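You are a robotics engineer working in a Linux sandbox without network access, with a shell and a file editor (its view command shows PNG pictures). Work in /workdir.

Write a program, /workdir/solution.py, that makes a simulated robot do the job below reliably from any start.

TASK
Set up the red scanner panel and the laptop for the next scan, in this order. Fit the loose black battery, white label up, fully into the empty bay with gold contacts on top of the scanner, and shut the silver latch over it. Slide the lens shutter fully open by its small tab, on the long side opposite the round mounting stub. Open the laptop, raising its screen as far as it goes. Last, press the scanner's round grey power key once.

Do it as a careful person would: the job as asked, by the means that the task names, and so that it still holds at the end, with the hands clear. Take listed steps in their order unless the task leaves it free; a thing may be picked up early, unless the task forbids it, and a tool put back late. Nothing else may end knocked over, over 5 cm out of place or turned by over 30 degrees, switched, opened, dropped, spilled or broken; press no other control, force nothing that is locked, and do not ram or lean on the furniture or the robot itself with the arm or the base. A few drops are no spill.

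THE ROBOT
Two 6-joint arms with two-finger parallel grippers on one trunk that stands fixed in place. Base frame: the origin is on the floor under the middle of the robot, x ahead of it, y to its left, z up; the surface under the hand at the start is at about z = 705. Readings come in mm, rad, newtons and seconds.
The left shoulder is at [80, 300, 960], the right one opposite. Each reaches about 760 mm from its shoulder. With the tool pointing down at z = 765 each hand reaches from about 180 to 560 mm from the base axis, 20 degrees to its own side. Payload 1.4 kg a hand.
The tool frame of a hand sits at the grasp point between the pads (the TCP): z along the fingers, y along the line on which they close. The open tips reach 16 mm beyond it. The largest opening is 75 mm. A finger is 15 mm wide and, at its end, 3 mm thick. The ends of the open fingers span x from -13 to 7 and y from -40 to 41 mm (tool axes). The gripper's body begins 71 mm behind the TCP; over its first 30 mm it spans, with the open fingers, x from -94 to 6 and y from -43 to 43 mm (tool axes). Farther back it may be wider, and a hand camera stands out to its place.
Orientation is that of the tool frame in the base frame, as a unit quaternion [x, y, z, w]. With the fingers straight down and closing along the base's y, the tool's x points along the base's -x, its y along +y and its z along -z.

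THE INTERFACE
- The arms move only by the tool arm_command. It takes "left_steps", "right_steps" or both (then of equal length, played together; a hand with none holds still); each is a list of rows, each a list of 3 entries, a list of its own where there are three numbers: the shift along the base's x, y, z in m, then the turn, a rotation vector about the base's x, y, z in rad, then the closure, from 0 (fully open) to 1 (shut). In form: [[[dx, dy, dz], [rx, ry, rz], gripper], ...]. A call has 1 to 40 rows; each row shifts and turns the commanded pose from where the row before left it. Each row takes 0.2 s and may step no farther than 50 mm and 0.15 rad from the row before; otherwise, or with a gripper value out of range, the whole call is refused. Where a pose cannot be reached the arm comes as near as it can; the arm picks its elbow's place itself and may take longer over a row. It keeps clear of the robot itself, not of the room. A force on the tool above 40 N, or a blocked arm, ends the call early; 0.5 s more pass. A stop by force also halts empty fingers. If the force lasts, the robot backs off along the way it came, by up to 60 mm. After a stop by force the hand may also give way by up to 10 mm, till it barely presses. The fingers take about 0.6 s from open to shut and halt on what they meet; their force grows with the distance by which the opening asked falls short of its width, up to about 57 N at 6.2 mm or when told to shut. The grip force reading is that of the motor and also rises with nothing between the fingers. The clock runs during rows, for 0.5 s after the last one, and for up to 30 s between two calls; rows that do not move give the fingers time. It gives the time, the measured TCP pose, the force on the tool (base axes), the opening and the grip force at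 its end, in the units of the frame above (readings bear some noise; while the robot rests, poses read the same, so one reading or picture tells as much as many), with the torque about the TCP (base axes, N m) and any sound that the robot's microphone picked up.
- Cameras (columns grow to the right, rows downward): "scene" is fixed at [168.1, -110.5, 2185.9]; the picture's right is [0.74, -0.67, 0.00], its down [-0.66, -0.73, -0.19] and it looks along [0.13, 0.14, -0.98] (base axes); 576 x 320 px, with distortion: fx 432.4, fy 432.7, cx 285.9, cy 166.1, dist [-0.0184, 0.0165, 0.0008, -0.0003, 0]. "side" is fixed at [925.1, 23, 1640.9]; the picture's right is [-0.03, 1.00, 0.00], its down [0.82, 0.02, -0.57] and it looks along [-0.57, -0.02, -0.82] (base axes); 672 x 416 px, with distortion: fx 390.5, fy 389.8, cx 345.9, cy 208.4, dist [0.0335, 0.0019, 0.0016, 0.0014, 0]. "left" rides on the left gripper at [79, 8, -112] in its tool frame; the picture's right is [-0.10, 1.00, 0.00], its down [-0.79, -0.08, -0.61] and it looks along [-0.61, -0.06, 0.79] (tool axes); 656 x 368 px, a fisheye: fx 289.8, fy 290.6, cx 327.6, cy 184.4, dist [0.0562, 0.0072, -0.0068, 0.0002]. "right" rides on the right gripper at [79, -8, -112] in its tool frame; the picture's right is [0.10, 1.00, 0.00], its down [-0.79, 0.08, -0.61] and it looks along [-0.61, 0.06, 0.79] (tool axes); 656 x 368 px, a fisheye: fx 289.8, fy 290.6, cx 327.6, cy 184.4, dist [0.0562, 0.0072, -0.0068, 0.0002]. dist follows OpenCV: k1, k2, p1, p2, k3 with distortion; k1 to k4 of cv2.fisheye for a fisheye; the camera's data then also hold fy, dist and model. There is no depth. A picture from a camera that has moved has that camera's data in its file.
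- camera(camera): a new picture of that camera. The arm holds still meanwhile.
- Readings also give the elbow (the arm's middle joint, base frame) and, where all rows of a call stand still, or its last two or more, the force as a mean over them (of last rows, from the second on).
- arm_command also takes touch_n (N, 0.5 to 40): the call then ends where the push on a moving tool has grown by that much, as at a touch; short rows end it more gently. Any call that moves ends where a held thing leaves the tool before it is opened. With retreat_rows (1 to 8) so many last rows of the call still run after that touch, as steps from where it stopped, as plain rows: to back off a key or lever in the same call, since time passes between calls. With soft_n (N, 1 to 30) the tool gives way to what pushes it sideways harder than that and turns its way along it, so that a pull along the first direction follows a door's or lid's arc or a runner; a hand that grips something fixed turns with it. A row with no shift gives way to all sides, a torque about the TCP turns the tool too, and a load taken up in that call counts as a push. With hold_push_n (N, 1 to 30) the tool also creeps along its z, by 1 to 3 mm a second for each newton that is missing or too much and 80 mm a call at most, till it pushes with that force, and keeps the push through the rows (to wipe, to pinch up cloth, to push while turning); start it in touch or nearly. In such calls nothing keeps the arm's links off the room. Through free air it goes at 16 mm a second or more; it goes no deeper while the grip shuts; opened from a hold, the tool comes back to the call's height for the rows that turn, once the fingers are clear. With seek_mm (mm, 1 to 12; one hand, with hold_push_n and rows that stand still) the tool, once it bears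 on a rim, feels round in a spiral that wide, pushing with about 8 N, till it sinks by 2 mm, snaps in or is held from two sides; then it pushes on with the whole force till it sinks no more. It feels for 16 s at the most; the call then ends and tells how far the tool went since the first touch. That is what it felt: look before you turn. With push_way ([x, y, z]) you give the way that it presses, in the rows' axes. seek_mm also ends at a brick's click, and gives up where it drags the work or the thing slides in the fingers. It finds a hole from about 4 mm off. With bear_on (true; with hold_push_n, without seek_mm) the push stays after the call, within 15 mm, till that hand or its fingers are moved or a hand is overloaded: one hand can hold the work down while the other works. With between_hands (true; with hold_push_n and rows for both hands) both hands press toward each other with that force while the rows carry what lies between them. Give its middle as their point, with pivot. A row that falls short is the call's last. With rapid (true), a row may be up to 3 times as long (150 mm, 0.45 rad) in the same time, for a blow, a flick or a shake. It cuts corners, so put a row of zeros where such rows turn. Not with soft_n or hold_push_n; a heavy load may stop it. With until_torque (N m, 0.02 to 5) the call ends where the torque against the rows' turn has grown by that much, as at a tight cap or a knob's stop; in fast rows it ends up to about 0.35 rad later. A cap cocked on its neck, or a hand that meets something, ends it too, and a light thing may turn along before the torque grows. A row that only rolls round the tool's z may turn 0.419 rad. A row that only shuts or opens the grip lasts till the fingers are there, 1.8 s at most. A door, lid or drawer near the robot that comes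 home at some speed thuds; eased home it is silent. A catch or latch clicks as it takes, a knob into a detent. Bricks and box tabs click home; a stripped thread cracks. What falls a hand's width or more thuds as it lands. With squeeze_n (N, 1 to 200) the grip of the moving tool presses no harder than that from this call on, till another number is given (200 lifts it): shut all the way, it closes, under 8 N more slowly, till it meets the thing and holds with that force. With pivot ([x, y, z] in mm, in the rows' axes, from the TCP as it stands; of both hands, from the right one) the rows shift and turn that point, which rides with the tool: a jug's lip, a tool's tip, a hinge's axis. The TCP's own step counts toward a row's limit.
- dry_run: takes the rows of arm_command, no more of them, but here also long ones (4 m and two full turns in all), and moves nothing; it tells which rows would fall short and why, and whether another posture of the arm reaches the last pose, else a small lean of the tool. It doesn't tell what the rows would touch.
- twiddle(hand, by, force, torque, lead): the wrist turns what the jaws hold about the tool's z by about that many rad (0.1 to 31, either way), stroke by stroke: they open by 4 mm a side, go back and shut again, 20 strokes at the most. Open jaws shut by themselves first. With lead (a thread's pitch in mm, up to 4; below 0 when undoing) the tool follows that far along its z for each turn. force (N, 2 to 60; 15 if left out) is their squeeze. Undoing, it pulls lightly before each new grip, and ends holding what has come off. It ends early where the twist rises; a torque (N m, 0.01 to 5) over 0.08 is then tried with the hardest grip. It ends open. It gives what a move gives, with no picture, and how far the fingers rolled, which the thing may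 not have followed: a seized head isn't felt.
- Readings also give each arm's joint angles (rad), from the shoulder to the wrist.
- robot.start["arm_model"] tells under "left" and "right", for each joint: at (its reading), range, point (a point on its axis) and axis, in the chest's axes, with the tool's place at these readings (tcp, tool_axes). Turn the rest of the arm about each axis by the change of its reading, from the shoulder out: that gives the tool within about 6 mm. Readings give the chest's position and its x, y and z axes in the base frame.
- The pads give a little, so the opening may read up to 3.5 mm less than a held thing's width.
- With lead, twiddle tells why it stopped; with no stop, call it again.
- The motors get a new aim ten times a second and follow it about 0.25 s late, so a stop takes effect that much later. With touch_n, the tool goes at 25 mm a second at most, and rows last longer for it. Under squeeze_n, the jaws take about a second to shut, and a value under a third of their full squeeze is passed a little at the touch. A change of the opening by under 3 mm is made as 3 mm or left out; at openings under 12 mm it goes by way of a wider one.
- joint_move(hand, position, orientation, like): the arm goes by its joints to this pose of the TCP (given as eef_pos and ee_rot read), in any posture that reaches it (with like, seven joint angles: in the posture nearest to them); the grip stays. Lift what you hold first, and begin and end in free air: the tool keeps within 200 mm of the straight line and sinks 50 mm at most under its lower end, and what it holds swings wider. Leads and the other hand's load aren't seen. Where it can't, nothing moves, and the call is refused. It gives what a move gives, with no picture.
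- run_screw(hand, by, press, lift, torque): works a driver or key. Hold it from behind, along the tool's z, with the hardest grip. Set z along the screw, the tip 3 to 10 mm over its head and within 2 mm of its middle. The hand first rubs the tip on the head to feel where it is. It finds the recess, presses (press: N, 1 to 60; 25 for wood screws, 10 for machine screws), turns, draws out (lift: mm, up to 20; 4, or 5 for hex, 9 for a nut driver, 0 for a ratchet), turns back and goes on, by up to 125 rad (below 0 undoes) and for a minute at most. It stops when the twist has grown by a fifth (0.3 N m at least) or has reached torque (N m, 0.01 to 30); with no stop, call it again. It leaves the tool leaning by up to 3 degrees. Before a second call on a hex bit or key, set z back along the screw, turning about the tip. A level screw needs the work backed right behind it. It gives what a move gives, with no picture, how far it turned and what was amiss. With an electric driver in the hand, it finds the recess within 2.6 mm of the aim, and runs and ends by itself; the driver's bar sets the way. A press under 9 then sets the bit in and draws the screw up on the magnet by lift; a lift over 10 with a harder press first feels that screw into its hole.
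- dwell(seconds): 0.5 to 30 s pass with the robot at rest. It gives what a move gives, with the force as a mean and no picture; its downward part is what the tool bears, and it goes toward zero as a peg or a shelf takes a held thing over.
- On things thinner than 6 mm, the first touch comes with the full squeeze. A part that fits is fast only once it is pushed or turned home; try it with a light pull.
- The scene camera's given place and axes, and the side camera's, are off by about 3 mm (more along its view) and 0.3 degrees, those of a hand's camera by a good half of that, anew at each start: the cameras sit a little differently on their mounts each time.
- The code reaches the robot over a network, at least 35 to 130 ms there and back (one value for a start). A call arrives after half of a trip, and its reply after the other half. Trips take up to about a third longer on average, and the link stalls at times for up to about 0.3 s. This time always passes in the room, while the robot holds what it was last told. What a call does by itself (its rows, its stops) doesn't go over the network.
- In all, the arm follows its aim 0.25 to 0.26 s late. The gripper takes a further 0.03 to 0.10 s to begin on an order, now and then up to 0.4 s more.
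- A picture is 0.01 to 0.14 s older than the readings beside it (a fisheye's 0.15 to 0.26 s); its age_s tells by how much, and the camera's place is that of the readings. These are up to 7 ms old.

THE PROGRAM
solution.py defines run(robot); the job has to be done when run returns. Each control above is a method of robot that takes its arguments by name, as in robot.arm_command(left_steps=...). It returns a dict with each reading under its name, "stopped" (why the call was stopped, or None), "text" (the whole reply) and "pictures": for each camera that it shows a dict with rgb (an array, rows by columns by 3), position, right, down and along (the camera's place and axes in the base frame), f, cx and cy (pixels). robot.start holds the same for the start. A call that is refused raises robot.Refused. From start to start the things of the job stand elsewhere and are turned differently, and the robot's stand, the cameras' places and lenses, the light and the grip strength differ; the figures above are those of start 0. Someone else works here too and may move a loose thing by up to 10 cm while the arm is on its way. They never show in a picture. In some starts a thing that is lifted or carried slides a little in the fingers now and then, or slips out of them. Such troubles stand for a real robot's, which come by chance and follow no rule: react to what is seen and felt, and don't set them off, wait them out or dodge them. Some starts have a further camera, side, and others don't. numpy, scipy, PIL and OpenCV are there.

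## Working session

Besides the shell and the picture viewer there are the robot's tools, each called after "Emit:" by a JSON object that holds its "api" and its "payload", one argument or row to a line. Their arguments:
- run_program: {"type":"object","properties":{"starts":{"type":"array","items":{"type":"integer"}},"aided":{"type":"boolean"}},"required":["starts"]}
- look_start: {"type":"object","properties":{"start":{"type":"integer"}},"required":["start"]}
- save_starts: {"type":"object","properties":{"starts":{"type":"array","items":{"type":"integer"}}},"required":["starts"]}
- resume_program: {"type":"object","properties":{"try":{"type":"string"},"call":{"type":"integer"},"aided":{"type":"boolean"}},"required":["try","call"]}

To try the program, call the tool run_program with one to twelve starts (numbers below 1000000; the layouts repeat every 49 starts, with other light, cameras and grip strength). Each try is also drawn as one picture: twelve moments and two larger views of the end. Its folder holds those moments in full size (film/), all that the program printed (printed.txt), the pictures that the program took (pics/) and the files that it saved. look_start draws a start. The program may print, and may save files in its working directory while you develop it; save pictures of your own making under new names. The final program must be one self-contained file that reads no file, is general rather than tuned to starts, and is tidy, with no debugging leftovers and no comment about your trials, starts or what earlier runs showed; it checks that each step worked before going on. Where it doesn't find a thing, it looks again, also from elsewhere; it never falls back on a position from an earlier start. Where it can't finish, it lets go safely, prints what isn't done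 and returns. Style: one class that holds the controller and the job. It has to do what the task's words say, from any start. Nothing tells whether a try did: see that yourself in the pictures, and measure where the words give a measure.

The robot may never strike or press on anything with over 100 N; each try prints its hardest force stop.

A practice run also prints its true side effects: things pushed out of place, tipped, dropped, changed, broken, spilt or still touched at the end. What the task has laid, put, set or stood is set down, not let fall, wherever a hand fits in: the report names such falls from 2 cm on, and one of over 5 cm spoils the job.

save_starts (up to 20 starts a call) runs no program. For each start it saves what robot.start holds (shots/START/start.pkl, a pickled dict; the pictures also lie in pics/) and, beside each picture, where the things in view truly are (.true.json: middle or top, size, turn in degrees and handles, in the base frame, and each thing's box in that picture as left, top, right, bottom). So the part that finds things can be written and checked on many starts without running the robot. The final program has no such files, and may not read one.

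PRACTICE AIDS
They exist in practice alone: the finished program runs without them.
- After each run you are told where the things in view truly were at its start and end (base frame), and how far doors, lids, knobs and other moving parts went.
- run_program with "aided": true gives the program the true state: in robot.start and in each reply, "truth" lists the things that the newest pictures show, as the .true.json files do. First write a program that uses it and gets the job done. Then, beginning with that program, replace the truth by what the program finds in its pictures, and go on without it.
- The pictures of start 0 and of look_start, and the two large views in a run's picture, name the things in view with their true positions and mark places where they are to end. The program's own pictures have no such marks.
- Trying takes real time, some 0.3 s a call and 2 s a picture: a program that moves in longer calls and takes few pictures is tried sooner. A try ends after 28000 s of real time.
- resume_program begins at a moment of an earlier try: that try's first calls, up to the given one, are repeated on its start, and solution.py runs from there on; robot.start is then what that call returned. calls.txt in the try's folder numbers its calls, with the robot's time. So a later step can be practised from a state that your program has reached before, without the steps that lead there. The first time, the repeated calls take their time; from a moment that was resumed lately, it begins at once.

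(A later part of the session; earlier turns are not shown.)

```bash
cd /workdir && cat src/70_controls.py && cat src/90_job.py
```

```text
    # --------------------------------------------------------- latch, shutter and key

    def plan_slide(self, points, ways, touch, moved):
        """The hand and its poses, in the scanner's frame, that come down beside a part and push it along the points.

        Each point gives the tips' lowest height. The first pose hovers, the second stands short of the first point.
        """
        scanner = self.frame('scanner')
        turns = turn('z', -heading(scanner)) @ leaning((0, 8, 16, 30, 45, 60))
        poses = shift(z=tip_lead(turns, [-UP])) @ touching(points, ways, turns)
        start = at(-12 * ways[0]) @ poses[:, :1]
        paths = np.concatenate([shift(z=45) @ start, start, poses], 1)
        moved = {name: scanner @ frames[[0, 0, *range(len(points))]] for name, frames in moved.items()}
        cost = 12 * angle_between(turns[:, :3, 2], -UP) + 0.25 * tip_lead(turns, ways).max(1)
        hand, index = self.best_path(scanner @ paths, cost, 0, touch=touch, moved=moved)
        return hand and (hand, paths[index], ways)

    def slide(self, hand, path, ways):
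        """Comes down beside a part of the scanner, pushes it along the path, and draws back."""
        self.calibrate(hand)
        self.travel(hand, self.frame('scanner') @ path[0], 0)
        for height in (22, 0):
            self.check_scanner(hand)
            self.settle(hand, self.frame('scanner') @ shift(z=height) @ path[1], 2, 3)
        scanner = self.frame('scanner')
        self.heard = ''
        self.push(hand, scanner @ path[2:], ways @ scanner[:3, :3].T, 6, beyond=7, level=True)
        self.relax(hand)
        self.doubt('scanner', NUDGED)
        back = at(-8 * scanner[:3, :3] @ ways[-1]) @ self.tool(hand)
        self.move(hand, back, shift(z=45) @ back, pace=12)

    def plan_latch(self):
        bars = LATCH_PIVOT @ turn('z', np.linspace(min(self.value('latch'), 80 * DEG), LATCH_SHUT + 2 * DEG, 6))
        return self.plan_slide(carry(bars, [42, -3, 106]), bars[:, :3, 1], ('bar', 'fin'), {'latch': bars})

    def shut_latch(self):
        """Swings the latch over the battery; it is shut if it was heard to take or is seen there."""
        for _ in range(3):
            self.bring_within_reach('scanner', self.plan_latch)
            self.slide(*self.plan_latch())
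            taken = 'click' in self.heard
            self.assume('latch', LATCH_SHUT, 0.05)
            sweep = carry(LATCH_PIVOT, [[0, 0, 103], [50, 0, 103], [0, 50, 103]])
            angle = self.measure(next(self.scanner_views(sweep)), 'latch', np.arange(0, 93, 2) * DEG)
            self.note('latch %.0f' % (angle / DEG), None)
            if angle > LATCH_SHUT - (20 if taken else 3) * DEG:
                self.assume('latch', LATCH_SHUT, 0.02)
                return True
        return False

    def plan_shutter(self):
        tabs = shift(y=np.linspace(min(self.value('shutter'), 28), SHUTTER_TRAVEL + 2, 3))
        plans = (self.plan_slide(carry(tabs, point), tabs[:, :3, 1], ('tab',), {'shutter': tabs})
                 for point in ([133, 7, 36], [135, 7, 43]))
        return next(filter(None, plans), None)

    def shutter_is_open(self):
        view = next(self.scanner_views([[141, 10, 53], [141, 46, 53]], EAST + UP))
        way = self.measure(view, 'shutter', np.arange(0, 37, 0.5))
        self.note('shutter %.1f' % way, None)
        return way > SHUTTER_TRAVEL - 2

    def open_shutter(self):
        """Pushes the tab against its stop and sees that it is there."""
        for _ in range(3):
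            self.bring_within_reach('scanner', self.plan_key, self.plan_shutter)
            self.slide(*self.plan_shutter())
            self.assume('shutter', SHUTTER_TRAVEL, 2)
            if self.shutter_is_open():
                return True
        return False

    def plan_key(self):
        """The hand and its pose, in the scanner's frame, with the shut tips on the power key."""
        scanner = self.frame('scanner')
        turns = turn('z', -heading(scanner)) @ leaning((0, 8, 16, 28, 40, 50))
        poses = touching(POWER_KEY, -UP[None], turns)
        paths = scanner @ shift(z=np.array([45, 0])) @ poses
        hand, index = self.best_path(paths, 15 * angle_between(turns[:, :3, 2], -UP), 0,
                                     touch=('strip', 'scanner'), margin=2)
        return hand and (hand, poses[index, 0])

    def display_lit(self):
        """Whether the scanner's display, which is black while it is off, shines blue; a second view confirms a no."""
        for _, view in zip(range(2), self.scanner_views(DISPLAY[::7])):
            pixels = project(view, carry(inverse(self.camera_frame(view)) @ self.frame('scanner'), DISPLAY))
            blue = -sample(view['planes'][GOLD], pixels)[sample(view['free'], pixels) > 0.9]
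            self.note('display %d %s' % (len(blue), np.round(np.percentile(np.r_[blue, 0], (25, 50, 75)), 2)), None)
            if (blue > 0.045).sum() > 0.6 * max(len(blue), 30):
                return True
        return False

    def press_power_key(self):
        """Presses the key; a further try is made only while the display is seen to stay dark."""
        for _ in range(3):
            if self.key_touched and self.display_lit():
                return True
            self.bring_within_reach('scanner', self.plan_key)
            self.press(*self.plan_key())
        return self.display_lit()

    def press(self, hand, pose):
        """Taps the key, harder each time till it clicks; it is let go in the same call, as a long press switches off."""
        self.calibrate(hand)
        self.travel(hand, self.frame('scanner') @ shift(z=45) @ pose, 0)
        self.check_scanner(hand)
        self.settle(hand, self.frame('scanner') @ shift(z=22) @ pose, 1.5, 3)
        self.heard = ''
        for force in (3, 6, 9):
            self.check_scanner(hand)
            down = self.frame('scanner') @ shift(z=-2) @ pose
            self.settle(hand, shift(z=10) @ down, 1.5, 3)
            self.note('key', False, hand, down)
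            aims, self.key_touched = self.aims(hand, [down]), True
            rise = np.diff(self.wanted_joints(hand, shift(z=np.array([0, 40])) @ down), axis=0)[0]
            self.play(hand, aims + [aims[-1] + self.give(hand, -force * UP)], 8, still=0, then=aims[-1] + rise)
            self.note('key', False, hand, down)
            self.doubt('scanner', NUDGED)
            if 'click' in self.heard:
                break
        self.move(hand, shift(z=50) @ down)

    # ---------------------------------------------------------------------------- job

    def recover(self):
        """Lets go of all, the battery on the table or the scanner, takes the hands away and looks again."""
        for hand in filter(self.is_out, SIDE):
            self.relax(hand)
            if self.holder == hand:
                self.put_aside(hand)
            elif self.closure[hand] == 1 and self.width(hand) > 3:
                self.grip(hand, min(self.width(hand) + 20, OPEN))
            self.park(hand)
        for name in filter(self.anchor.__contains__, ('scanner', 'laptop')):
            self.see_fixed(name)

    def attempt(self, step):
        """Does a step, and begins it anew after a mishap; True once it is seen to be done."""
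        for _ in range(3):
            try:
                return step()
            except (RuntimeError, self.robot.Refused) as mishap:
                print('Mishap:', mishap)
            try:
                self.recover()
            except (RuntimeError, self.robot.Refused) as mishap:
                print('Mishap:', mishap)
        return False

    def do_job(self):
        steps = {'find the scanner and the laptop': self.survey,
                 'fit the battery': self.fit_battery,
                 'shut the latch': self.shut_latch,
                 'open the shutter': self.open_shutter,
                 'open the laptop': self.open_laptop,
                 'press the power key': self.press_power_key}
        left = list(steps)
        while left and self.attempt(steps[left[0]]):
            self.note('DONE ' + left[0], None)
            left.pop(0)
        recheck = 'scanner' in self.home and 'open the shutter' not in left
        left += [f'slide the {name} back to its place' for name in list(self.home)
                 if not self.attempt(lambda: self.put_back(name))]
        if recheck and not self.attempt(lambda: self.shutter_is_open() or self.open_shutter()):
            left.append('open the shutter')
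        for hand in SIDE:
            self.attempt(lambda: self.park(hand))
        print('Not done: ' + ', '.join(left) if left else 'All is done.')


def run(robot):
    ScanSetup(robot).do_job()
```

```bash
cd /workdir && cat src/10_geometry.py
```

```text
"""Sets up the scanner panel and the laptop: battery, latch, shutter, lid, power key.

Lengths are in mm, angles in rad, poses are 4 x 4 frames in the robot's base frame. One
Kalman filter holds the places of the things and the errors of the arms and cameras; each
picture corrects it by a fit of the things' edges. Moves are chosen from many candidates
by reach and clearance, and each step is checked in a picture before the next begins.
"""
from contextlib import contextmanager

import cv2
import numpy as np
from scipy.interpolate import interp1d
from scipy.sparse.csgraph import dijkstra
from scipy.spatial.transform import Rotation

DEG = np.pi / 180
TABLE = 705.0
SIDE = {'left': 1, 'right': -1}
OTHER = {'left': 'right', 'right': 'left'}


# ------------------------------------------------------------------------------ frames

def shift(x=0.0, y=0.0, z=0.0):
    """Frames moved by x, y and z, which may be arrays."""
    frames = np.zeros(np.broadcast(x, y, z).shape + (4, 4)) + np.eye(4)
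    frames[..., 0, 3], frames[..., 1, 3], frames[..., 2, 3] = x, y, z
    return frames


def at(points):
    """Frames moved to the points."""
    return shift(*np.moveaxis(np.asarray(points, float), -1, 0))


def turn(axis, angle):
    """Frames turned about the axis 'x', 'y' or 'z'."""
    a, b = {'x': (1, 2), 'y': (2, 0), 'z': (0, 1)}[axis]
    frames = np.zeros(np.shape(angle) + (4, 4)) + np.eye(4)
    frames[..., a, a] = frames[..., b, b] = np.cos(angle)
    frames[..., b, a] = np.sin(angle)
    frames[..., a, b] = -np.sin(angle)
    return frames


def twist(six):
    """Frames from a shift and three angles."""
    six = np.asarray(six, float)
    return at(six[..., :3]) @ turn('z', six[..., 5]) @ turn('y', six[..., 4]) @ turn('x', six[..., 3])


def inverse(frames):
    return np.linalg.inv(frames)


def carry(frames, points):
    """Points of a frame, seen from outside it."""
    points = np.asarray(points, float)
    if points.ndim == 1:
        return frames[..., :3, :3] @ points + frames[..., :3, 3]
    return points @ np.swapaxes(frames[..., :3, :3], -1, -2) + frames[..., None, :3, 3]


def rotation_between(start, end):
    """The rotation vector, in base axes, that turns one frame into another."""
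    return Rotation.from_matrix(end[:3, :3] @ start[:3, :3].T).as_rotvec()


def heading(frame):
    return np.arctan2(frame[..., 1, 0], frame[..., 0, 0])


def wrap(angle):
    return (angle + np.pi) % (2 * np.pi) - np.pi


def norm(vectors):
    return np.linalg.norm(vectors, axis=-1)


def unit(vectors):
    return vectors / (norm(vectors)[..., None] + 1e-12)


def box_distance(points, low, high):
    beyond = np.maximum(np.maximum(low - points, points - high), 0)
    return np.sqrt(np.einsum('...i,...i', beyond, beyond))


def box_rim(low, high):
    """Points round the upper rim of a box."""
    share = np.linspace(0, 1, int(max(np.subtract(high, low)) / 25) + 3)
    x, y = np.concatenate([grid(share, (0, 1)), grid((0, 1), share)], 1)
    return low + np.column_stack([x, y, np.full(len(x), 0.95)]) * np.subtract(high, low)


def grid(*axes):
    """All combinations of the axes' values, one flat array for each axis."""
    return [a.ravel() for a in np.meshgrid(*axes, indexing='ij')]


# --------------------------------------------------------------------------------- arm

LOWER = np.array([-2.583, -1.536, 0.035, -1.536, 0.035, -2.059])
UPPER = np.array([3.019, 2.059, 3.054, 1.536, 3.107, 2.059])
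UPPER_ARM, FOREARM, WRIST, ELBOW_BEND = 264.0, 252.2, 73.8, 0.2403
PARK = np.array([-0.75, -0.55, 2.0, 0.92, np.pi / 2, 0.0])
SLACK = np.array([0.2, 0.7, 0.28, 0.3, 0.3, 0.27]) * DEG    # how far friction holds a joint behind its aim
STIFFNESS = np.array([80, 80, 80, 10, 10, 10]) * 1000.0       # N mm per rad
MOST_GIVE = 110.0    # how far the aim may run ahead of a tool that pushes
JOINT_LEVER = np.array([450, 450, 350, 200, 200, 100])
TOOL = shift(44.0, 0.0, 166.3)
DOWN = turn('y', np.pi)
TIP = shift(0.0, 0.0, 16.0)
OPEN = 75.0
CAMERA = shift(79, 0, -112) @ turn('y', -0.657) @ turn('z', np.pi / 2)
# A finger's outline: height along the tool, its back edge and its thickness.
FINGER = np.array([[16, -5, 3], [6, -13, 3.5], [-12, -28, 6.5], [-31, -47, 13.5],
                   [-46, -67, 21], [-55, -93, 23], [-72, -93, 24]])


def arm_frames(hand, q):
    """The frames of shoulder, elbow, wrist, hand and tool at the joint angles q."""
    s, q = SIDE[hand], np.moveaxis(np.asarray(q, float), -1, 0)
    shoulder = shift(60, 300 * s, 960) @ turn('z', -s * q[0]) @ shift(20) @ turn('y', q[1])
    elbow = shoulder @ shift(z=UPPER_ARM) @ turn('y', q[2] - ELBOW_BEND)
    wrist = elbow @ shift(z=FOREARM) @ turn('y', q[3] + ELBOW_BEND)
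    palm = wrist @ shift(z=WRIST) @ turn('x', -s * (q[4] - np.pi / 2)) @ turn('z', -s * q[5])
    return shoulder, elbow, wrist, palm, palm @ TOOL


def forward(hand, q):
    return arm_frames(hand, q)[-1]


def backward(hand, poses):
    """The joint angles for tool poses; NaN where the arm is too short."""
    s = SIDE[hand]
    palm = shift(-60, -300 * s, -960) @ poses @ inverse(TOOL)
    swing = np.arctan2(palm[..., 1, 3], palm[..., 0, 3])
    palm = turn('z', -swing) @ palm
    pitch = np.arctan2(palm[..., 0, 2], palm[..., 2, 2]) % (2 * np.pi)
    yaw = np.arcsin(np.clip(-palm[..., 1, 2], -1, 1))
    rest = turn('x', -yaw) @ turn('y', -pitch) @ palm
    roll = np.arctan2(rest[..., 1, 0], rest[..., 0, 0])
    out = palm[..., 0, 3] - 20 - WRIST * np.sin(pitch)
    up = palm[..., 2, 3] - WRIST * np.cos(pitch)
    cosine = (out ** 2 + up ** 2 - UPPER_ARM ** 2 - FOREARM ** 2) / (2 * UPPER_ARM * FOREARM)
    bend = np.arccos(np.where(np.abs(cosine) < 1.05, np.clip(cosine, -1, 1), np.nan))
    lift = np.arctan2(out, up) - np.arctan2(FOREARM * np.sin(bend), UPPER_ARM + FOREARM * np.cos(bend))
    return np.stack([-s * swing, lift, bend + ELBOW_BEND, pitch - lift - bend - ELBOW_BEND,
                     np.pi / 2 - s * yaw, -s * roll], -1)


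def tip_slopes(hand, q):
    """How far the fingertips move for each joint's turn, in mm per rad."""
    tips = carry(forward(hand, q[..., None, :] + 1e-4 * np.eye(7, 6)), TIP[:3, 3])
    return (tips[..., :6, :] - tips[..., 6:, :]) / 1e-4


def softness(hand, q, ways):
    """How far the fingertips give under a force in the ways, in mm per N."""
    return (tip_slopes(hand, q) @ ways[..., None])[..., 0] ** 2 @ (1 / STIFFNESS)


def spaced(hand, corners, pace):
    """Joint angles along the corners, so far apart that the tool steps by pace mm at most."""
    corners = np.vstack([corners[0], np.clip(corners[1:], LOWER + 0.01, UPPER - 0.01)])
    corners[:, 2] = np.maximum(corners[:, 2], ELBOW_BEND + 0.06)
    fine = np.vstack([np.linspace(a, b, 12, endpoint=False) for a, b in zip(corners, corners[1:])] + [corners[-1]])
    poses = forward(hand, fine)
    angles = Rotation.from_matrix(poses[1:, :3, :3] @ poses[:-1, :3, :3].transpose(0, 2, 1)).magnitude()
    effort = np.maximum(norm(np.diff(poses[:, :3, 3], axis=0)) / pace, angles / min(0.12, pace / 150))
    effort = np.concatenate([[0], np.cumsum(effort + 1e-9)])
    return interp1d(effort, fine, axis=0)(np.linspace(0, effort[-1], int(np.ceil(effort[-1])) + 1))


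def finger_balls(width):
    """Balls (x, y, z, radius) in the tool frame that fill both fingers, those of the tips first."""
    balls = []
    for z in (14.5, 9, 2, -6, -14, -24, -36, -50, -62):
        back, thick = (np.interp(-z, -FINGER[:, 0], FINGER[:, k]) for k in (1, 2))
        r = thick / 2
        for x in np.linspace(6.5 - r, back + r, 3 if z > 0 else 5):
            balls += [[x, side * (width / 2 + r), z, r] for side in (1, -1)]
    return np.array(balls)


TIP_BALLS = finger_balls(0)[:18]
# The gripper's body, its motor and, last, the camera on its stalk.
HAND_BALLS = np.array([[x, y, -86, 15] for x in (-79, -56, -32, -9) for y in (-28, 0, 28)]
                      + [[-44, 0, -122, 36], [-44, 0, -166, 38], [20, 0, -132, 12], [50, 0, -128, 12],
                         [86, 0, -120, 22]], float)


# Balls (x, y, z, radius) in the upper arm, the cranked forearm and the wrist, whose motor stands out.
LINK_BALLS = [np.array(balls, float) for balls in (
    [[0, 0, 90, 38], [0, 0, 150, 38], [0, 0, 210, 42], [0, 0, 264, 50]],
    [[-60, 0, 20, 38], [-44, 0, 80, 36], [-30, 0, 135, 36], [-15, 0, 195, 36], [0, 0, 252, 40]],
    [[0, 0, 37, 34], [-52, 0, 68, 37], [-78, 0, 68, 38]])]
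LINK_RADII = np.vstack(LINK_BALLS)[:, 3]


def link_centres(frames):
    return np.concatenate([carry(frame, balls[:, :3]) for frame, balls in zip(frames, LINK_BALLS)], -2)


def leaning(leans, spin_step=15):
    """Tool orientations that lean from straight down by the given degrees."""
    rows = [(lean, way, spin) for lean in leans for way in range(0, 360, 20 if lean else 360)
            for spin in range(0, 360, spin_step)]
    lean, way, spin = np.array(rows).T * DEG
    return turn('z', way) @ turn('y', -lean) @ turn('z', spin) @ DOWN


def angle_between(a, b):
    return np.arccos(np.clip((unit(a) * unit(b)).sum(-1), -1, 1))


def tip_lead(turns, ways):
    """How far the shut fingers reach beyond the middle of their tips, by orientation and way."""
    return (carry(turns, TIP_BALLS[:, :3] - TIP[:3, 3]) @ np.transpose(ways) + TIP_BALLS[:, 3:]).max(-2)


def touching(points, ways, turns):
    """Poses of the shut hand, by orientation and point, whose tips bear on each point in its way."""
    return at(points - tip_lead(turns, ways)[..., None] * ways) @ turns[:, None] @ inverse(TIP)


def pinching(frame, pitches, depth):
    """Tool poses that close along the frame's y from above, with the tips depth below its origin."""
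    flip, pitch = grid((0, np.pi), np.array(pitches) * DEG)
    height = 16 * np.cos(pitch) + np.where(pitch > 0, 6.5, -5) * np.sin(pitch) - depth
    return frame @ shift(z=height) @ turn('z', flip) @ turn('y', -pitch) @ DOWN


# ------------------------------------------------------------------------------ things

# Each part is a box (part, frame that it rides on, low corner, high corner).
PARTS = [
    ('table', 'room', (-2000, -2000, 0), (2000, 2000, TABLE)),
    ('trunk', 'room', (-78, -430, 800), (163, 430, 862)),
    ('trunk', 'room', (-70, -30, 862), (-10, 30, 1400)),
    ('trunk', 'room', (20, 260, 862), (110, 340, 990)),
    ('trunk', 'room', (20, -340, 862), (110, -260, 990)),
    ('scanner', 'scanner', (-22, -160, 0), (123, 160, 71)),
    ('strip', 'scanner', (-68, -157, 0), (-22, 157, 69)),
    ('rim', 'scanner', (-68, 58, 60), (-22, 150, 75.5)),
    ('stub', 'scanner', (-121, -28, 7), (-68, 28, 63)),
    ('post', 'scanner', (-49, 48, 69), (-40, 57, 106)),
    ('bar', 'latch', (-6, -5.5, 99.5), (54, 5.5, 103.5)),
    ('fin', 'latch', (24, -3, 103), (54, 3, 117)),
    ('tab', 'shutter', (123, 7, 22), (140, 15, 52)),
    ('battery', 'battery', (-19, -42, 0), (19, 42, 30)),
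    ('base', 'laptop', (-204, -284, 0), (204, 6, 35)),
    ('plug', 'laptop', (-275, -220, 0), (-204, -185, 35)),
    ('lid', 'lid', (-204, -270, -3.5), (204, -7, 8.5)),
]
BAY = shift(-44.6, 104.3, 69.0)
LATCH_PIVOT = shift(-44.6, 52.6)
POWER_KEY = np.array([-39.6, -122.0, 71.0])
DISPLAY = np.column_stack(grid(np.linspace(-54, -32, 6), np.linspace(-42, 32, 12), [71]))
LATCH_SHUT = 90 * DEG
SHUTTER_TRAVEL = 34.0
HINGE = shift(z=40.0)
RED_TOP = 71.0
LID_STOP = 130 * DEG
LOOKOUTS = np.array([[x, y, TABLE + 30] for x in (300, 540) for y in (0, 280, -280)])
RIDERS = {'scanner': ('scanner', 'latch', 'shutter'), 'laptop': ('laptop', 'lid'), 'battery': ('battery',)}
MIDDLE = {'scanner': shift(0, 0), 'laptop': shift(-30, -138)}
# The middle of a thing's friction on the table, how widely that friction is spread, and its force.
FOOTING = {'scanner': (shift(25, 0), 122, 15), 'laptop': (shift(0, -130), 180, 21)}


def battery_grasps():
    """Tool poses in the battery's frame, with the fingertips clear of the bay's rim, and how awkward each is."""
    poses = np.concatenate([pinching(shift(0, along, 30) @ turn('z', np.pi / 2), range(-30, 41, 10), 18)
                            for along in (-20, -10, 0, 10, 20)])
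    pitch = np.arcsin(-poses[:, 2, 0])
    return poses, 8 * np.abs(pitch + 10 * DEG) + 25 * np.maximum(pitch - 25 * DEG, 0) + 0.25 * np.abs(poses[:, 1, 3])


GRASPS, GRASP_COST = battery_grasps()
GAPE = 52.0    # the opening round the battery


def is_up(battery):
    """Whether a pose of the battery is on top of the scanner rather than on the table."""
    return battery[..., 2, 3] > TABLE + 40


def hover_height(battery):
    """How far above its grasp the fingers are clear of the battery and of a scanner beside it."""
    return 50 if is_up(battery) else 75


def lid_moment(angle):
    """What it takes to raise the lid against its friction and its weight, in N mm."""
    return np.maximum(1400 + 1250 * np.cos(angle), 900)


def lid_ways(angles):
    """The ways to push the lid: square to it, but flatter while it is low, as the arms are soft upward."""
    return turn('x', -np.maximum(angles, 0.7 * angles + 27 * DEG))[:, :3, 2]


def slid(name, point, direction, steps):
    """A thing's poses, seen from the first, as the point is slid 10 mm at a time, and the force that this takes."""
    centre, radius, friction = FOOTING[name]
    way = turn('z', direction)[:3, 0]
    lever = np.cross(point - centre[:3, 3], way)[2] / radius
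    advance = 10 / (1 + lever ** 2)
    half = turn('z', advance * lever / radius / 2)
    step = centre @ half @ at(advance * way) @ half @ inverse(centre)
    return np.array([np.linalg.matrix_power(step, k) for k in range(steps + 1)]), friction / np.hypot(1, lever)


def overhang(start, ends):
    """How much farther out to the side the scanner comes, where the table may end."""
    corners = np.column_stack(grid((-68, 123), (-160, 160), [0]))
    return np.maximum(np.abs(carry(ends, corners)[..., 1]).max(-1) - np.abs(carry(start, corners)[:, 1]).max(), 0)


def displacement(name, start, ends):
    """How far a thing is out of place, as a share of 50 mm or of 30 degrees."""
    change = inverse(start @ MIDDLE[name]) @ ends @ MIDDLE[name]
    return ((norm(change[..., :2, 3]) / 50) ** 4 + (heading(change) / (30 * DEG)) ** 4) ** 0.25
```

```bash
cd /workdir && cat src/75_laptop.py src/80_drag.py
```

```text
    # ------------------------------------------------------------------------- laptop

    def see_laptop(self):
        """Measures the laptop from where a hand camera sees the whole screen; tries other views if it does not."""
        eye, known = None, (self.state.copy(), self.spread.copy(), dict(self.anchor))
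        for angle in (self.value('lid'), self.value('lid'), 25 * DEG, 75 * DEG):
            self.assume('lid', angle, 3 * DEG)
            lid = self.frame('lid')
            way = -lid[:3, 2] - self.frame('laptop')[:3, 1]
            way[2] = max(way[2], 0)
            view = self.inspect(carry(lid, EDGES['screen']['point'][::4] - 2 * UP), way, (380, 460, 540), shun=eye)
            eye = self.camera_frame(view)[:3, 3]
            if self.see_fixed('laptop') and self.scan(view, 'lid', np.arange(12, 136, 6) * DEG, 3 * DEG, 'screen'):
                return
            self.state, self.spread, self.anchor = known[0].copy(), known[1].copy(), dict(known[2])
        raise RuntimeError('the laptop is not to be seen')

    def lid_strokes(self, angles):
        """Ways to push the lid through the angles: poses in the laptop's frame, and scores by hand, way and angle."""
        laptop, lids = self.frame('laptop'), HINGE @ turn('x', -angles)
        turns = turn('z', -heading(laptop)) @ leaning((50, 65, 80, 95), 90)
        turns = turns[turns[:, 1, 2] > 0.35]
        spots = np.column_stack(grid(np.linspace(-186, 186, 7), (-242, -210, -170, -135, -110, -88), [-3.5]))
        poses = np.concatenate([touching(carry(lids, spot), lids[:, :3, 2], turns) for spot in spots])
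        slant = angle_between(poses[..., :3, 2], lids[:, :3, 2])
        force = lid_moment(angles) / np.repeat(-spots[:, 1], len(turns))[:, None]
        scores = np.full((len(SIDE),) + force.shape, -np.inf)
        for side, hand in enumerate(SIDE):
            rows = np.arange(len(poses))
            for k, way in enumerate(lid_ways(angles) @ laptop[:3, :3].T):
                rows = rows[(slant[rows, k] < 72 * DEG) & (force[rows, k] < 12)]
                paths = laptop @ at(np.outer((0, -25) if k == 0 else [0], lids[k, :3, 2])) @ poses[rows, k, None]
                scores[side, rows, k] = self.rate(hand, paths, 0, ('lid',), {'lid': laptop @ lids[k]}, 2,
                                                  force[rows, k, None, None] * way) - 6 * slant[rows, k] - force[rows, k]
                rows = rows[np.isfinite(scores[side, rows, k])]
        return poses, np.minimum.accumulate(scores, -1)

    def lid_within_reach(self):
        """Whether both the next and the last stretch of the lid's way can be pushed."""
        now, end = self.value('lid'), LID_STOP + 3 * DEG
        return all(np.isfinite(self.lid_strokes(np.linspace(*stretch, 2))[1][..., -1].max())
                   for stretch in ((end, max(now, 115 * DEG)), (now, min(now + 15 * DEG, end))))

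    def raise_lid(self):
        """Pushes the lid from inside as far as one stroke can; True if that stroke was aimed beyond the stop."""
        now, end = self.value('lid'), LID_STOP + 3 * DEG
        angles = np.linspace(now, end, int(abs(end - now) / (5 * DEG)) + 2)
        poses, scores = self.lid_strokes(angles)
        scores += 40 * angles + 10 * (angles == end) + [[[3 * self.is_out(hand)]] for hand in SIDE]
        scores[..., 0] = -np.inf
        if not np.isfinite(scores.max()):
            raise RuntimeError('the lid is out of reach')
        side, index, last = np.unravel_index(scores.argmax(), scores.shape)
        hand, path, angles = list(SIDE)[side], poses[index, :last + 1], angles[:last + 1]
        self.note('stroke %s %s %s' % (hand, np.round(angles[[0, -1]] / DEG), self.rel(HINGE @ turn('x', -angles[0]), path[0] @ TIP)), None)
        hover = at(-25 * turn('x', -now)[:3, 2]) @ path[0]
        self.calibrate(hand)
        self.travel(hand, self.frame('laptop') @ hover, 0)
        laptop, first = self.frame('laptop'), (inverse(HINGE) @ path[0] @ TIP)[1:3, 3]
        self.settle(hand, laptop @ hover, 4, 2)
        load = lid_moment(now) / norm(first)
        self.push(hand, laptop @ path, lid_ways(angles) @ laptop[:3, :3].T, load + 5, 0.5 * load)
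        tip = self.tool(hand) @ TIP
        self.relax(hand)
        self.doubt('laptop', [6, 6, 0, 0, 0, 0.03])
        self.see_fixed('laptop')
        tip = (inverse(self.frame('laptop') @ HINGE) @ tip)[1:3, 3]
        self.assume('lid', now + np.arctan2(*tip) - np.arctan2(*first), 3 * DEG)
        self.note('lid by tip %.1f' % (self.value('lid') / DEG), None)
        self.move(hand, at(-30 * self.frame('lid')[:3, 2]) @ self.tool(hand))
        return angles[-1] == end

    def open_laptop(self):
        """Raises the lid, stroke by stroke, till it is seen at its stop."""
        pushed_home = False
        for _ in range(9):
            self.see_laptop()
            self.note('lid %.1f laptop %s' % (self.value('lid') / DEG, self.rel(np.eye(4), self.frame('laptop') @ shift(-30.3, -137.65))), None)
            if self.value('lid') > LID_STOP - (3 if pushed_home else 1) * DEG:
                self.put_back('laptop')
                return True
            self.bring_within_reach('laptop', self.lid_within_reach)
            pushed_home = self.raise_lid()
        return False

    # ------------------------------------------------- sliding the scanner or the laptop

    def pinches(self, name):
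        """Where a hand can take hold of a thing, in its frame: (point, directions, tool poses, opening, parts).

        The shutter's tab is pulled only in ways that keep it against its stop.
        """
        if name == 'laptop':
            swivel, flip = grid(np.arange(-45, 46, 15) * DEG, (0, np.pi))
            turns = turn('z', swivel) @ turn('x', -np.pi / 2) @ turn('z', flip)
            edges = HINGE @ turn('x', -self.value('lid')) @ shift(np.array([-180, -120, 0, 120, 180]), -254, 2.5)
            return [(edge[:3, 3], range(-135, -44, 15), edge @ turns, 50, ('lid',))
                    for edge in edges if self.value('lid') < 45 * DEG]
        pitch, flip = grid(np.arange(20, 61, 10) * DEG, (0, np.pi))
        turns = turn('y', pitch) @ turn('z', flip) @ DOWN
        stub, tab = np.array([-105, 0, 36]), np.array([126, 11 + self.value('shutter'), 40])
        ways = range(-60, -19, 10) if self.value('shutter') < SHUTTER_TRAVEL / 2 else range(35, 76, 10)
        return [(stub, range(132, 229, 12), at(stub) @ turn('z', np.pi) @ turns, OPEN, ('stub',)),
                (tab, ways, touching(tab, -EAST[None], turns)[:, 0], 32, ('tab', 'scanner'))]

    def walls(self, name):
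        """Where the shut tips can push a thing, well away from its corners; as in pinches.

        The shutter's plate is pushed only in ways that keep it against its stop.
        """
        any_way = (-14, 0, 14)
        if name == 'laptop':
            spots = [((x, -284, 20), 90, any_way) for x in range(-120, 121, 60)] + [((-204, -245, 20), 0, any_way)]
            spots += [((172 * end, -284, 20), 90, np.add(any_way, 14 * end)) for end in (-1, 1)]
            spots += [((204, y, 20), 180, any_way) for y in (-235, -140, -45)]
        else:
            is_open = self.value('shutter') > SHUTTER_TRAVEL / 2
            spots = [((123, y, 45), 180, any_way) for y in (-120, -70, -25) if is_open or y < -50]
            spots += [((123, y, 45), 180, [-14 if is_open else 14]) for y in (85, 120)]
            spots += [((-68, y, 40), 0, any_way) for y in (-120, -65, 65, 120)] + [((-121, 0, 38), 0, range(-21, 22, 7))]
            spots += [((x, 160 * end, 40), -90 * end, any_way) for x in (-20, 25, 75) for end in (-1, 1)]
        turns, holds = leaning((20, 35, 50, 65), 30), []
        for point, inward, slants in spots:
            way = turn('z', inward * DEG)[None, :3, 0]
            poses = touching(np.array(point), way, turns[turns[:, :3, 2] @ way[0] > 0.25])[:, 0]
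            holds.append((np.array(point), np.add(inward, slants), poses, 0, ('scanner', 'strip', 'stub', 'base')))
        return holds

    def strokes(self, name, holds, worst):
        """The free strokes that leave a thing less far out of place than worst, the best first."""
        here, strokes = self.frame(name), []
        home = self.home.get(name, here)
        for hold in holds:
            for direction in np.array(hold[1]) * DEG:
                path, force = slid(name, hold[0], direction, 26)
                gaps, away = self.room_around(name, here @ path), displacement(name, home, here @ path)
                free = (np.minimum.accumulate(gaps) > min(gaps[0], 15) - 2) & (away < worst)
                prices = away + 0.5 * self.useless.count(tuple(hold[0]))
                prices += overhang(home, here @ path) / 25 * (name == 'scanner')
                strokes += [(prices[k], path[:k + 1], direction, force, hold) for k in range(2, len(path)) if free[k]]
        return [stroke[1:] for stroke in sorted(strokes, key=lambda stroke: stroke[0])]

    def plan_drag(self, name, holds, plans=(), worst=np.inf, spare=3):
        """The best stroke that a hand can make, such that the plans can be made from spare steps before its end."""
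        here, frames, hopeless = self.frame(name), self.frames(), set()
        vain = np.empty((0, 1, 4, 4))
        for path, direction, force, (point, _, poses, opening, touch) in self.strokes(name, holds, worst):
            ends = here @ path[[max(-1 - spare, -len(path)), -1]]
            if (*point, direction) in hopeless or (displacement(name, vain, ends) < 0.1).any():
                continue
            way, marks = turn('z', direction)[:3, 0], path[[0, 0, 0, len(path) // 2, -1]]
            hover = poses @ shift(z=-45) if opening else at(40 * UP - 20 * way) @ poses
            paths = here @ marks @ np.stack([hover, poses if opening else at(-20 * way) @ poses] + [poses] * 3, 1)
            moved = {rider: here @ marks @ inverse(here) @ frames[rider] for rider in self.riders(name)}
            load = force * (way + 0.4 * UP * (opening > 0))
            hand, index = self.best_path(paths, 0, opening, touch=touch, moved=moved, margin=2,
                                         loads=(here @ marks)[:, :3, :3] @ load)
            if hand is None:
                hopeless.add((*point, direction))
                continue
            for end in ends:
                with self.supposing(name, end):
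                    possible = all(plan() for plan in plans)
                if not possible:
                    vain = np.vstack([vain, [[end]]])
                    break
            else:
                return hand, point, hover[index], poses[index], opening, path, load
        return None

    def drag(self, name, hand, point, hover, pose, opening, path, load):
        """Takes hold of a thing, or sets the shut tips against it, slides it along the path, and finds it again."""
        self.note('drag %s %s hold %s load %s to %s' % (name, hand, self.rel(np.eye(4), pose), np.round(load, 1), self.rel(FOOTING[name][0], path[-1] @ FOOTING[name][0])), None)
        self.calibrate(hand)
        self.travel(hand, self.frame(name) @ hover, opening)
        if name == 'scanner':
            self.check_scanner(hand)
        else:
            self.correct(self.look(hand), 'screen', share=0.8, least=30)
        here, way = self.frame(name), unit(load)
        self.home.setdefault(name, here)
        self.settle(hand, here @ hover, 3, 1)
        self.settle(hand, here @ at(-15 * way * (not opening)) @ pose, 2, 3)
        if opening:
            self.grip(hand, 0)
        if not opening or self.width(hand) > 3:
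            tools = here @ path @ (inverse(here) @ self.tool(hand) if opening else pose)
            self.push(hand, tools, (here @ path)[:, :3, :3] @ way, 30, 0.5 * norm(load), level=not opening)
            self.relax(hand)
            self.place(name, here @ path[norm((tools - self.tool(hand))[:, :3, 3]).argmin()], [12, 12, 1, 0, 0, 0.1])
        if opening:
            self.grip(hand, opening)
        back = self.tool(hand) @ inverse(pose) @ hover
        self.move(hand, back if opening else at(-20 * self.frame(name)[:3, :3] @ way) @ self.tool(hand), back)
        if name == 'scanner':
            self.find_scanner_again(hand)
        else:
            self.doubt('lid', 4 * DEG)
            self.see_laptop()
        if displacement(name, here, self.frame(name)) < 0.15:
            self.useless.append(tuple(point))
        self.note('dragged %s; from home %s' % (self.rel(here @ FOOTING[name][0], self.frame(name) @ FOOTING[name][0]), self.rel(self.home[name] @ FOOTING[name][0], self.frame(name) @ FOOTING[name][0])), None)

    def find_scanner_again(self, hand):
        """Finds the scanner after a slide, by the fixed cameras and then from near by."""
        self.see_fixed('scanner')
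        self.doubt('scanner', NUDGED)
        self.calibrated.discard(hand)
        self.calibrate(hand)

    def bring_within_reach(self, name, *plans):
        """Slides a thing, as little as is needed, till all the plans can be made, or at least the last."""
        for _ in range(3):
            if all(plan() for plan in plans):
                return
            choices = [(self.pinches(name), plans, np.inf, spare) for spare in (3, 2, 1)] + [(self.walls(name), plans, 2)]
            stroke = next(filter(None, (self.plan_drag(name, *choice) for choice in choices)), None)
            if stroke:
                self.drag(name, *stroke)
            elif len(plans) > 1:
                return self.bring_within_reach(name, *plans[1:])
        if not plans[-1]():
            raise RuntimeError(f'the {name} is out of reach')

    def put_back(self, name):
        """Pushes a thing that has been slid back to where it stood; True once it is near there."""
        for _ in range(8):
            away = displacement(name, self.home[name], self.frame(name)) if name in self.home else 0
            stroke = away > 0.66 and self.plan_drag(name, self.walls(name), worst=away - 0.12)
            if not stroke:
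                break
            self.drag(name, *stroke)
        return away < 0.95
```

```bash
cd /workdir && cat src/50_find.py src/60_battery.py
```

```text
    # ------------------------------------------------------------------ finding things

    def detect(self, view, name, centre=(650, 150), radius=560, floor=TABLE, least=16):
        """Searches a picture for a thing that stands on the floor height within radius of centre."""
        marks, step, yaws, spread, count, enough = {
            'scanner': (SCANNER_MARKS, 10, range(0, 360, 6), [8, 8, 1, 0, 0, 0.06], 4, 2.15),
            'laptop': (laptop_marks(self.value('lid')), 12, range(0, 360, 6), [15, 15, 1, 0, 0, 0.08], 1, 2.1),
            'battery': (BATTERY_MARKS, 3.5, range(0, 180, 10), [3, 3, 0.5, 0.005, 0.005, 0.1], 4, 2.45)}[name]
        yaws = np.array(yaws) * DEG
        if name != 'battery' and name in self.anchor:
            yaws = yaws[np.abs(wrap(yaws - heading(self.frame(name)))) < 60 * DEG]
        before, results = (self.state.copy(), self.spread.copy(), dict(self.anchor), self.holder), []
        for score, pose in self.search(view, marks, centre, radius, step, yaws, floor, count):
            self.place(name, pose, spread)
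            self.forget_camera_link(view, name)
            share, found, state, new_spread = self.match(view, name)
            if found >= least and score + 2 * share > enough:
                results.append((score + 2 * share, (state, new_spread, dict(self.anchor), self.holder)))
            self.state, self.spread = before[0].copy(), before[1].copy()
        self.state, self.spread, self.anchor, self.holder = max(results, key=lambda r: r[0])[1] if results else before
        return bool(results)

    def forget_camera_link(self, view, name):
        """A thing that a camera has just found shares that camera's error: move the two together."""
        slot = SLOT[name]
        values, axes = np.linalg.eigh(self.spread)
        root = axes * np.sqrt(np.maximum(values, 0))
        camera, thing = self.camera_frame(view), self.frame(name)
        moved = inverse(thing) @ self.camera_frame(view, self.state + 1e-3 * root.T) @ inverse(camera) @ thing / 1e-3
        ray = carry(inverse(thing), camera[:3, 3])
        root[slot][:2] += (moved[:, :2, 3] - moved[:, 2:3, 3] * ray[:2] / ray[2]).T
        root[slot][5] += moved[:, 1, 0]
        self.spread = root @ root.T

    def inspect(self, points, towards=UP, distances=(230, 270), hands=SIDE, shun=None):
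        """A picture of the points by a hand camera, taken from about the direction towards."""
        points = np.atleast_2d(points)
        middle, turns = points.mean(0), leaning((0, 20, 40, 60, 80), 30)
        poses = np.concatenate([at(middle) @ turns @ at(-carry(CAMERA, distance * unit(np.array([0, -0.3, 1]))))
                                for distance in distances])
        eyes = carry(poses, CAMERA[:3, 3])
        right, down, _ = np.moveaxis(unit(carry(inverse(poses @ CAMERA), points)), -1, 0)
        shown = ((np.abs(right) < 0.8) & (np.abs(down) < 0.52) & (down < np.maximum(np.abs(right) - 0.25, 0))
                 & self.in_sight(eyes[:, None], points, self.frames()))
        cost = 25 * angle_between(eyes - middle, towards) + norm(eyes - middle) / 30 - 40 * shown.mean(1)
        if shun is not None:
            cost += 20 * np.exp(-norm(eyes - shun) / 60)
        best = (-np.inf, None, None)
        for hand in hands:
            way = np.nan_to_num(norm((backward(hand, poses) - self.joints(hand)) * JOINT_LEVER))
            score = self.rate(hand, poses[:, None], self.width(hand), margin=25) - cost - way / 80
            score += 6 * self.is_out(hand)
            if score.max() > best[0]:
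                best = score.max(), hand, poses[score.argmax()]
        if best[1] is None:
            raise RuntimeError('no hand can get a view')
        self.travel(*best[1:])
        return self.look(best[1])

    def survey(self):
        """Takes the hands up and out of the way, and finds the scanner and the laptop."""
        for hand in filter(self.is_out, SIDE):
            self.move(hand, shift(z=max(995 - self.tool(hand)[2, 3], 5)) @ self.tool(hand), pace=40, still=0)
            self.play(hand, [PARK])
        for name in [name for name in ('scanner', 'laptop') if not self.see_fixed(name)]:
            if not any(self.detect(self.inspect(point, distances=(400, 450)), name, point[:2], 400) for point in LOOKOUTS):
                raise RuntimeError(f'the {name} is not to be seen')
        return True

    def see_fixed(self, name):
        """Corrects the place of the scanner or the laptop by the fixed cameras, or else searches their pictures."""
        views = [self.look(camera) for camera in self.fixed_cameras]
        if name in self.anchor and sum(self.correct(view, name, share=0.72, least=18) for view in views):
            return True
        around = (self.frame(name)[:2, 3], 200) if name in self.anchor else ()
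        return any(self.detect(view, name, *around) for view in views)

    def calibrate(self, hand):
        """Learns an arm's errors from a picture of the scanner before that arm first goes near anything."""
        if hand not in self.calibrated:
            corners = np.column_stack(grid((-45, 110), (-130, 0, 130), [75]))
            next(self.scanner_views(corners, distances=(255, 295), hands=[hand], least=35))
            self.calibrated.add(hand)

    def scanner_views(self, points, towards=UP, distances=(190, 230), hands=SIDE, least=20):
        """Pictures of points of the scanner, each from a new place, that have corrected the scanner's place."""
        eye = None
        for _ in range(4):
            scanner = self.frame('scanner')
            view = self.inspect(carry(scanner, points), scanner[:3, :3] @ towards, distances, hands, eye)
            eye = self.camera_frame(view)[:3, 3]
            if (self.correct(view, 'scanner', share=0.68, least=least)
                    or self.detect(view, 'scanner', scanner[:2, 3], 160, least=45)):
                yield view
            else:
                self.see_fixed('scanner')
        raise RuntimeError('the scanner is not where it was seen')

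    def check_scanner(self, hand):
        """Corrects the scanner's place by a hand that is about to touch it; ends the move if it is not there."""
        view = self.look(hand)
        if (not self.correct(view, 'scanner', share=0.62, least=18)
                and len(self.visible_edges(view, EDGES['scanner'], self.state)[0]) > 35):
            self.calibrated.discard(hand)
            raise RuntimeError('the scanner is not where it was seen')
        return view

    # ------------------------------------------------------------------------ battery

    def see_battery(self, view, near, radius=140):
        """Finds the battery, label up, near a point, and reads which way round it lies."""
        floors = (TABLE + RED_TOP, TABLE) if near[2] > TABLE + 55 else (TABLE, TABLE + RED_TOP)
        self.battery_known = any(self.detect(view, 'battery', near[:2], radius, floor) for floor in floors)
        if not self.battery_known:
            return False
        pose, to_camera = self.frame('battery'), inverse(self.camera_frame(view))
        lines = [project(view, carry(to_camera @ pose, np.column_stack(grid(xs, np.linspace(-28, 28, 57), [30]))))
                 for xs in (np.linspace(-9, -2, 8), np.linspace(2, 9, 8))]
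        upper, lower = (sample(view['planes'][LIGHT], pixels).mean() for pixels in lines)
        if upper > lower:
            self.anchor['battery'] = self.anchor['battery'] @ turn('z', np.pi)
            signs = np.ones(len(self.state))
            signs[SLOT['battery']] = -1, -1, 1, -1, -1, 1
            self.state, self.spread = self.state * signs, self.spread * np.outer(signs, signs)
        return True

    def battery_places(self):
        """Where to look for the battery: where it was, where a fixed camera shows its like, and then all over."""
        if 'battery' in self.anchor:
            yield carry(self.frame('battery'), [0, 0, 32])
        for hand in SIDE:
            self.park(hand)
        for view in [self.look(camera) for camera in self.fixed_cameras]:
            if self.detect(view, 'battery', (350, 50), 450):
                yield carry(self.frame('battery'), [0, 0, 32])
        yield carry(self.frame('scanner'), [20, 0, 100])
        yield from LOOKOUTS

    def find_battery(self):
        eye = None
        for point in self.battery_places():
            view = self.inspect(point, distances=(215, 255) if eye is None else (255, 320), shun=eye)
            self.correct(view, 'scanner')
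            if self.see_battery(view, point, 140 if eye is None else 200):
                return
            eye = self.camera_frame(view)[:3, 3]
        raise RuntimeError('the battery is not to be seen')

    def stops(self):
        """Free places for the battery on top of the scanner, and on its own spot, turned."""
        x, y, yaw = grid((25, 45, 70), (-100, -30, 105), np.arange(0, 360, 45) * DEG)
        stops = np.concatenate([self.frame('scanner') @ shift(x, y, RED_TOP) @ turn('z', yaw),
                                self.frame('battery') @ turn('z', np.arange(45, 360, 45) * DEG)])
        return stops[self.room_around('battery', stops) > 14]

    def plan_stow(self):
        """The hand, the grasp and the goal of a carry that lays the battery on top of the scanner."""
        stops = self.stops()
        stops = stops[is_up(stops)]
        carries = np.minimum(self.grasp_scores([self.frame('battery')]), self.grasp_scores(stops)) - self.grasp_cost
        goal, hand, grasp = np.unravel_index(carries.argmax(), carries.shape)
        return (list(SIDE)[hand], grasp, stops[goal]) if np.isfinite(carries.max()) else None

    def plan_carry(self):
        """The hand, the grasp and the goal of the next carry: the bay (None), or a stop for a better grasp."""
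        places = np.array([self.frame('battery'), self.frame('scanner') @ BAY])
        scores = self.grasp_scores(places)
        if not np.isfinite(scores.max((1, 2))).all():
            return None
        if (scores.min(0) - self.grasp_cost).max() < 6:
            stops = self.stops()
            places, scores = np.concatenate([places, stops]), np.concatenate([scores, self.grasp_scores(stops)])
        carries = np.minimum(scores[:, None], scores) - self.grasp_cost
        ease = carries.max((2, 3))
        worth = ease[:, 1].copy()
        for _ in range(2):
            worth = np.maximum(worth, np.minimum(ease + 8, worth).max(1) - 7)
        choices = np.minimum(ease[0] + 8, worth) - 7
        choices[:2] = -np.inf, ease[0, 1]
        goal = int(choices.argmax())
        if not np.isfinite(choices[goal]):
            return None
        hand, grasp = np.unravel_index(carries[0, goal].argmax(), carries.shape[2:])
        return list(SIDE)[hand], grasp, None if goal == 1 else places[goal]

    def grasp_scores(self, places):
        """The scores of all grasps of the battery, by place, hand and grasp."""
        scores = []
        for pose in places:
            paths = shift(z=np.linspace(0, hover_height(pose), 3)) @ (pose @ GRASPS)[:, None]
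            touch = ('battery', 'rim', 'strip', 'scanner') if is_up(pose) else ('battery',)
            scores.append([self.rate(hand, paths, GAPE, touch, {'battery': pose}, 1.0) for hand in SIDE])
        return np.array(scores)

    def pick(self, hand, index):
        """Takes the battery with one of the grasps; False if it is not seen where the plan took it to be."""
        self.calibrate(hand)
        planned, grasp = self.frame('battery'), GRASPS[index]
        heights = hover_height(planned), 24, 0
        self.travel(hand, shift(z=heights[0]) @ planned @ grasp, GAPE)
        for above, below in zip(heights, heights[1:]):
            view = self.look(hand)
            self.correct(view, 'scanner')
            self.doubt('battery', [2, 2, 0, 0, 0, 0.03])
            if not self.correct(view, 'battery', share=0.85, least=24):
                self.see_battery(view, planned[:3, 3])
            change = inverse(planned) @ self.frame('battery')
            if not self.battery_known or norm(change[:2, 3]) > 15 or abs(heading(change)) > 10 * DEG:
                self.grasp_cost[norm(GRASPS[:, :3, 2] - grasp[:3, 2]) < 0.01] += 3 * (not self.battery_known)
                self.move(hand, shift(z=heights[0] - above + 10) @ self.tool(hand))
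                return False
            pose = self.frame('battery') @ grasp
            self.settle(hand, shift(z=above) @ pose, 2.5, 2)
            self.settle(hand, shift(z=below) @ pose, 1.5, 3)
        self.grip(hand, 0)
        if not 33 < self.width(hand) < 42:
            self.battery_known = False
            raise RuntimeError('the fingers missed the battery')
        held = inverse(self.tool(hand) @ inverse(grasp)) @ self.frame('battery')
        self.place('battery', self.tool(hand) @ inverse(grasp) @ shift(0, *held[1:3, 3]), [1, 2, 2, 0.03, 0.01, 0.01], hand)
        self.move(hand, shift(z=35) @ pose)
        self.see_held(hand)
        return True

    def see_held(self, hand):
        """Measures how the battery sits in the fingers, where it may have slid, and where the scanner is."""
        view = self.look(hand)
        self.doubt('battery', [0.1, 0.4, 0.4, 0.008, 0.002, 0.002])
        if not self.correct(view, 'battery', share=0.8):
            self.doubt('battery', [0.3, 5, 5, 0.15, 0.01, 0.01])
            self.correct(view, 'battery', share=0.7)
        self.correct(view, 'scanner')

    def holding_at(self, hand, pose):
        """The tool pose that puts the held battery at the pose."""
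        return pose @ inverse(self.frame('battery')) @ self.tool(hand)

    def let_go(self, hand):
        """Opens the fingers round the battery, which stands on something, and draws them out."""
        self.holder, pose = 'room', self.frame('battery')
        self.place('battery', pose, [2, 2, 2, 0.04, 0.04, 0.04])
        self.relax(hand)
        self.grip(hand, GAPE)
        self.move(hand, shift(z=45) @ self.tool(hand))

    def set_down(self, hand, pose):
        """Sets the held battery down at the pose."""
        offset = inverse(self.frame('scanner')) @ pose
        self.travel(hand, self.holding_at(hand, shift(z=35) @ pose))
        self.see_held(hand)
        pose = self.frame('scanner') @ offset if is_up(pose) else pose
        self.settle(hand, self.holding_at(hand, shift(z=35) @ pose), 2, 1)
        self.move(hand, self.holding_at(hand, shift(z=-12) @ pose), pace=8)
        self.let_go(hand)

    def put_aside(self, hand):
        """Sets the held battery down on the nearest free place on the scanner or the table."""
        here, scanner = self.frame('battery'), self.frame('scanner')
        x, y, z = grid(np.arange(-240, 241, 30), np.arange(-240, 241, 30), (0, RED_TOP))
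        spots = scanner @ shift(x, y, z) @ turn('z', heading(here) - heading(scanner))
        spots = spots[((z == 0) | (np.abs(x - 48) < 30) & (np.abs(y) < 115)) & (self.room_around('battery', spots) > 12)]
        paths = shift(z=np.array([35, 0])) @ self.holding_at(hand, spots)[:, None]
        index = self.best_path(paths, norm((spots - here)[:, :3, 3]) / 10, GAPE, [hand], touch=('scanner', 'table'))[1]
        if index is None:
            raise RuntimeError('there is no place to set the battery down')
        self.set_down(hand, spots[index])

    def in_bay(self):
        """How far the battery is from its seat: sideways, upward and by its tilt."""
        seat = inverse(self.frame('scanner') @ BAY) @ self.frame('battery')
        return norm(seat[:2, 3]), seat[2, 3], angle_between(seat[:3, 2], UP)

    def is_seated(self):
        return np.less(self.in_bay(), (3, 2.5, 3 * DEG)).all()

    def insert(self, hand):
        """Dips a corner of the held battery into the bay, slides it to the walls, levels it and presses it home."""
        def tool(side, inward, height, tilted):
            corner = np.array([19 * side, -31, 0])
            tilt = turn('x', 4 * DEG * tilted) @ turn('y', 7 * DEG * side * tilted)
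            pose = at(corner + [-side * inward, inward, height]) @ tilt @ at(-corner)
            return self.holding_at(hand, self.frame('scanner') @ BAY @ pose)

        self.travel(hand, shift(z=45) @ tool(1, 5, 0, 0))
        self.see_held(hand)
        paths = np.array([[tool(side, 4, 12, 1), tool(side, 0, 5, 1)] for side in (1, -1)])
        side = (1, -1)[self.rate(hand, paths, self.width(hand), ('rim', 'strip', 'post', 'bar')).argmax()]
        for _ in range(4):
            self.settle(hand, tool(side, 4, 15, 1), 2, 2)
            self.see_held(hand)
            self.settle(hand, tool(side, 4, 11, 1), 1.5, 3)
            self.note('hover', False)
            self.heard, sag = '', self.aim[hand] - self.read_joints(hand)
            self.move(hand, tool(side, 4, 3, 1), pace=6)
            self.note('down', False)
            self.move(hand, tool(side, -8, 2, 1), tool(side, -6, -2, 0), tool(side, 0, -8, 0), pace=6)
            self.note('in', False)
            for force in (8, 8):
                if 'snap' not in self.heard and self.in_bay()[1] < 5:
                    self.play(hand, [self.aim[hand] + self.give(hand, -force * UP)], 8)
            self.relax(hand)
            self.doubt('scanner', NUDGED)
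            self.see_held(hand)
            self.note('end', False)
            if 'snap' in self.heard or self.is_seated():
                self.let_go(hand)
                return
            self.play(hand, [self.read_joints(hand) + sag], 10, still=0)
            self.move(hand, shift(z=12) @ self.tool(hand), pace=8)
        raise RuntimeError('the battery does not go into the bay')

    def next_carry(self):
        """Plans a carry. A scanner that lies too far off is slid nearer first, with the battery on top of it."""
        plans = self.plan_key, self.plan_shutter, self.plan_carry
        if not all(plan() for plan in plans):
            if is_up(self.frame('battery')):
                self.place('battery', self.frame('battery'), [2, 2, 1, 0.01, 0.01, 0.04], 'scanner')
            elif self.plan_stow():
                return self.plan_stow()
            self.bring_within_reach('scanner', *plans)
        return self.plan_carry()

    def fit_battery(self):
        for _ in range(10):
            if not self.battery_known:
                self.find_battery()
            hand, grasp, goal = self.next_carry()
            if not self.pick(hand, grasp):
                continue
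            if goal is not None:
                self.set_down(hand, goal)
                continue
            self.insert(hand)
            self.correct(self.look(hand), 'scanner', 'battery')
            self.note('left', False)
            if self.is_seated():
                self.place('battery', self.frame('scanner') @ BAY, [0.5] * 3 + [0.005] * 3, 'scanner')
                return True
        return False
```

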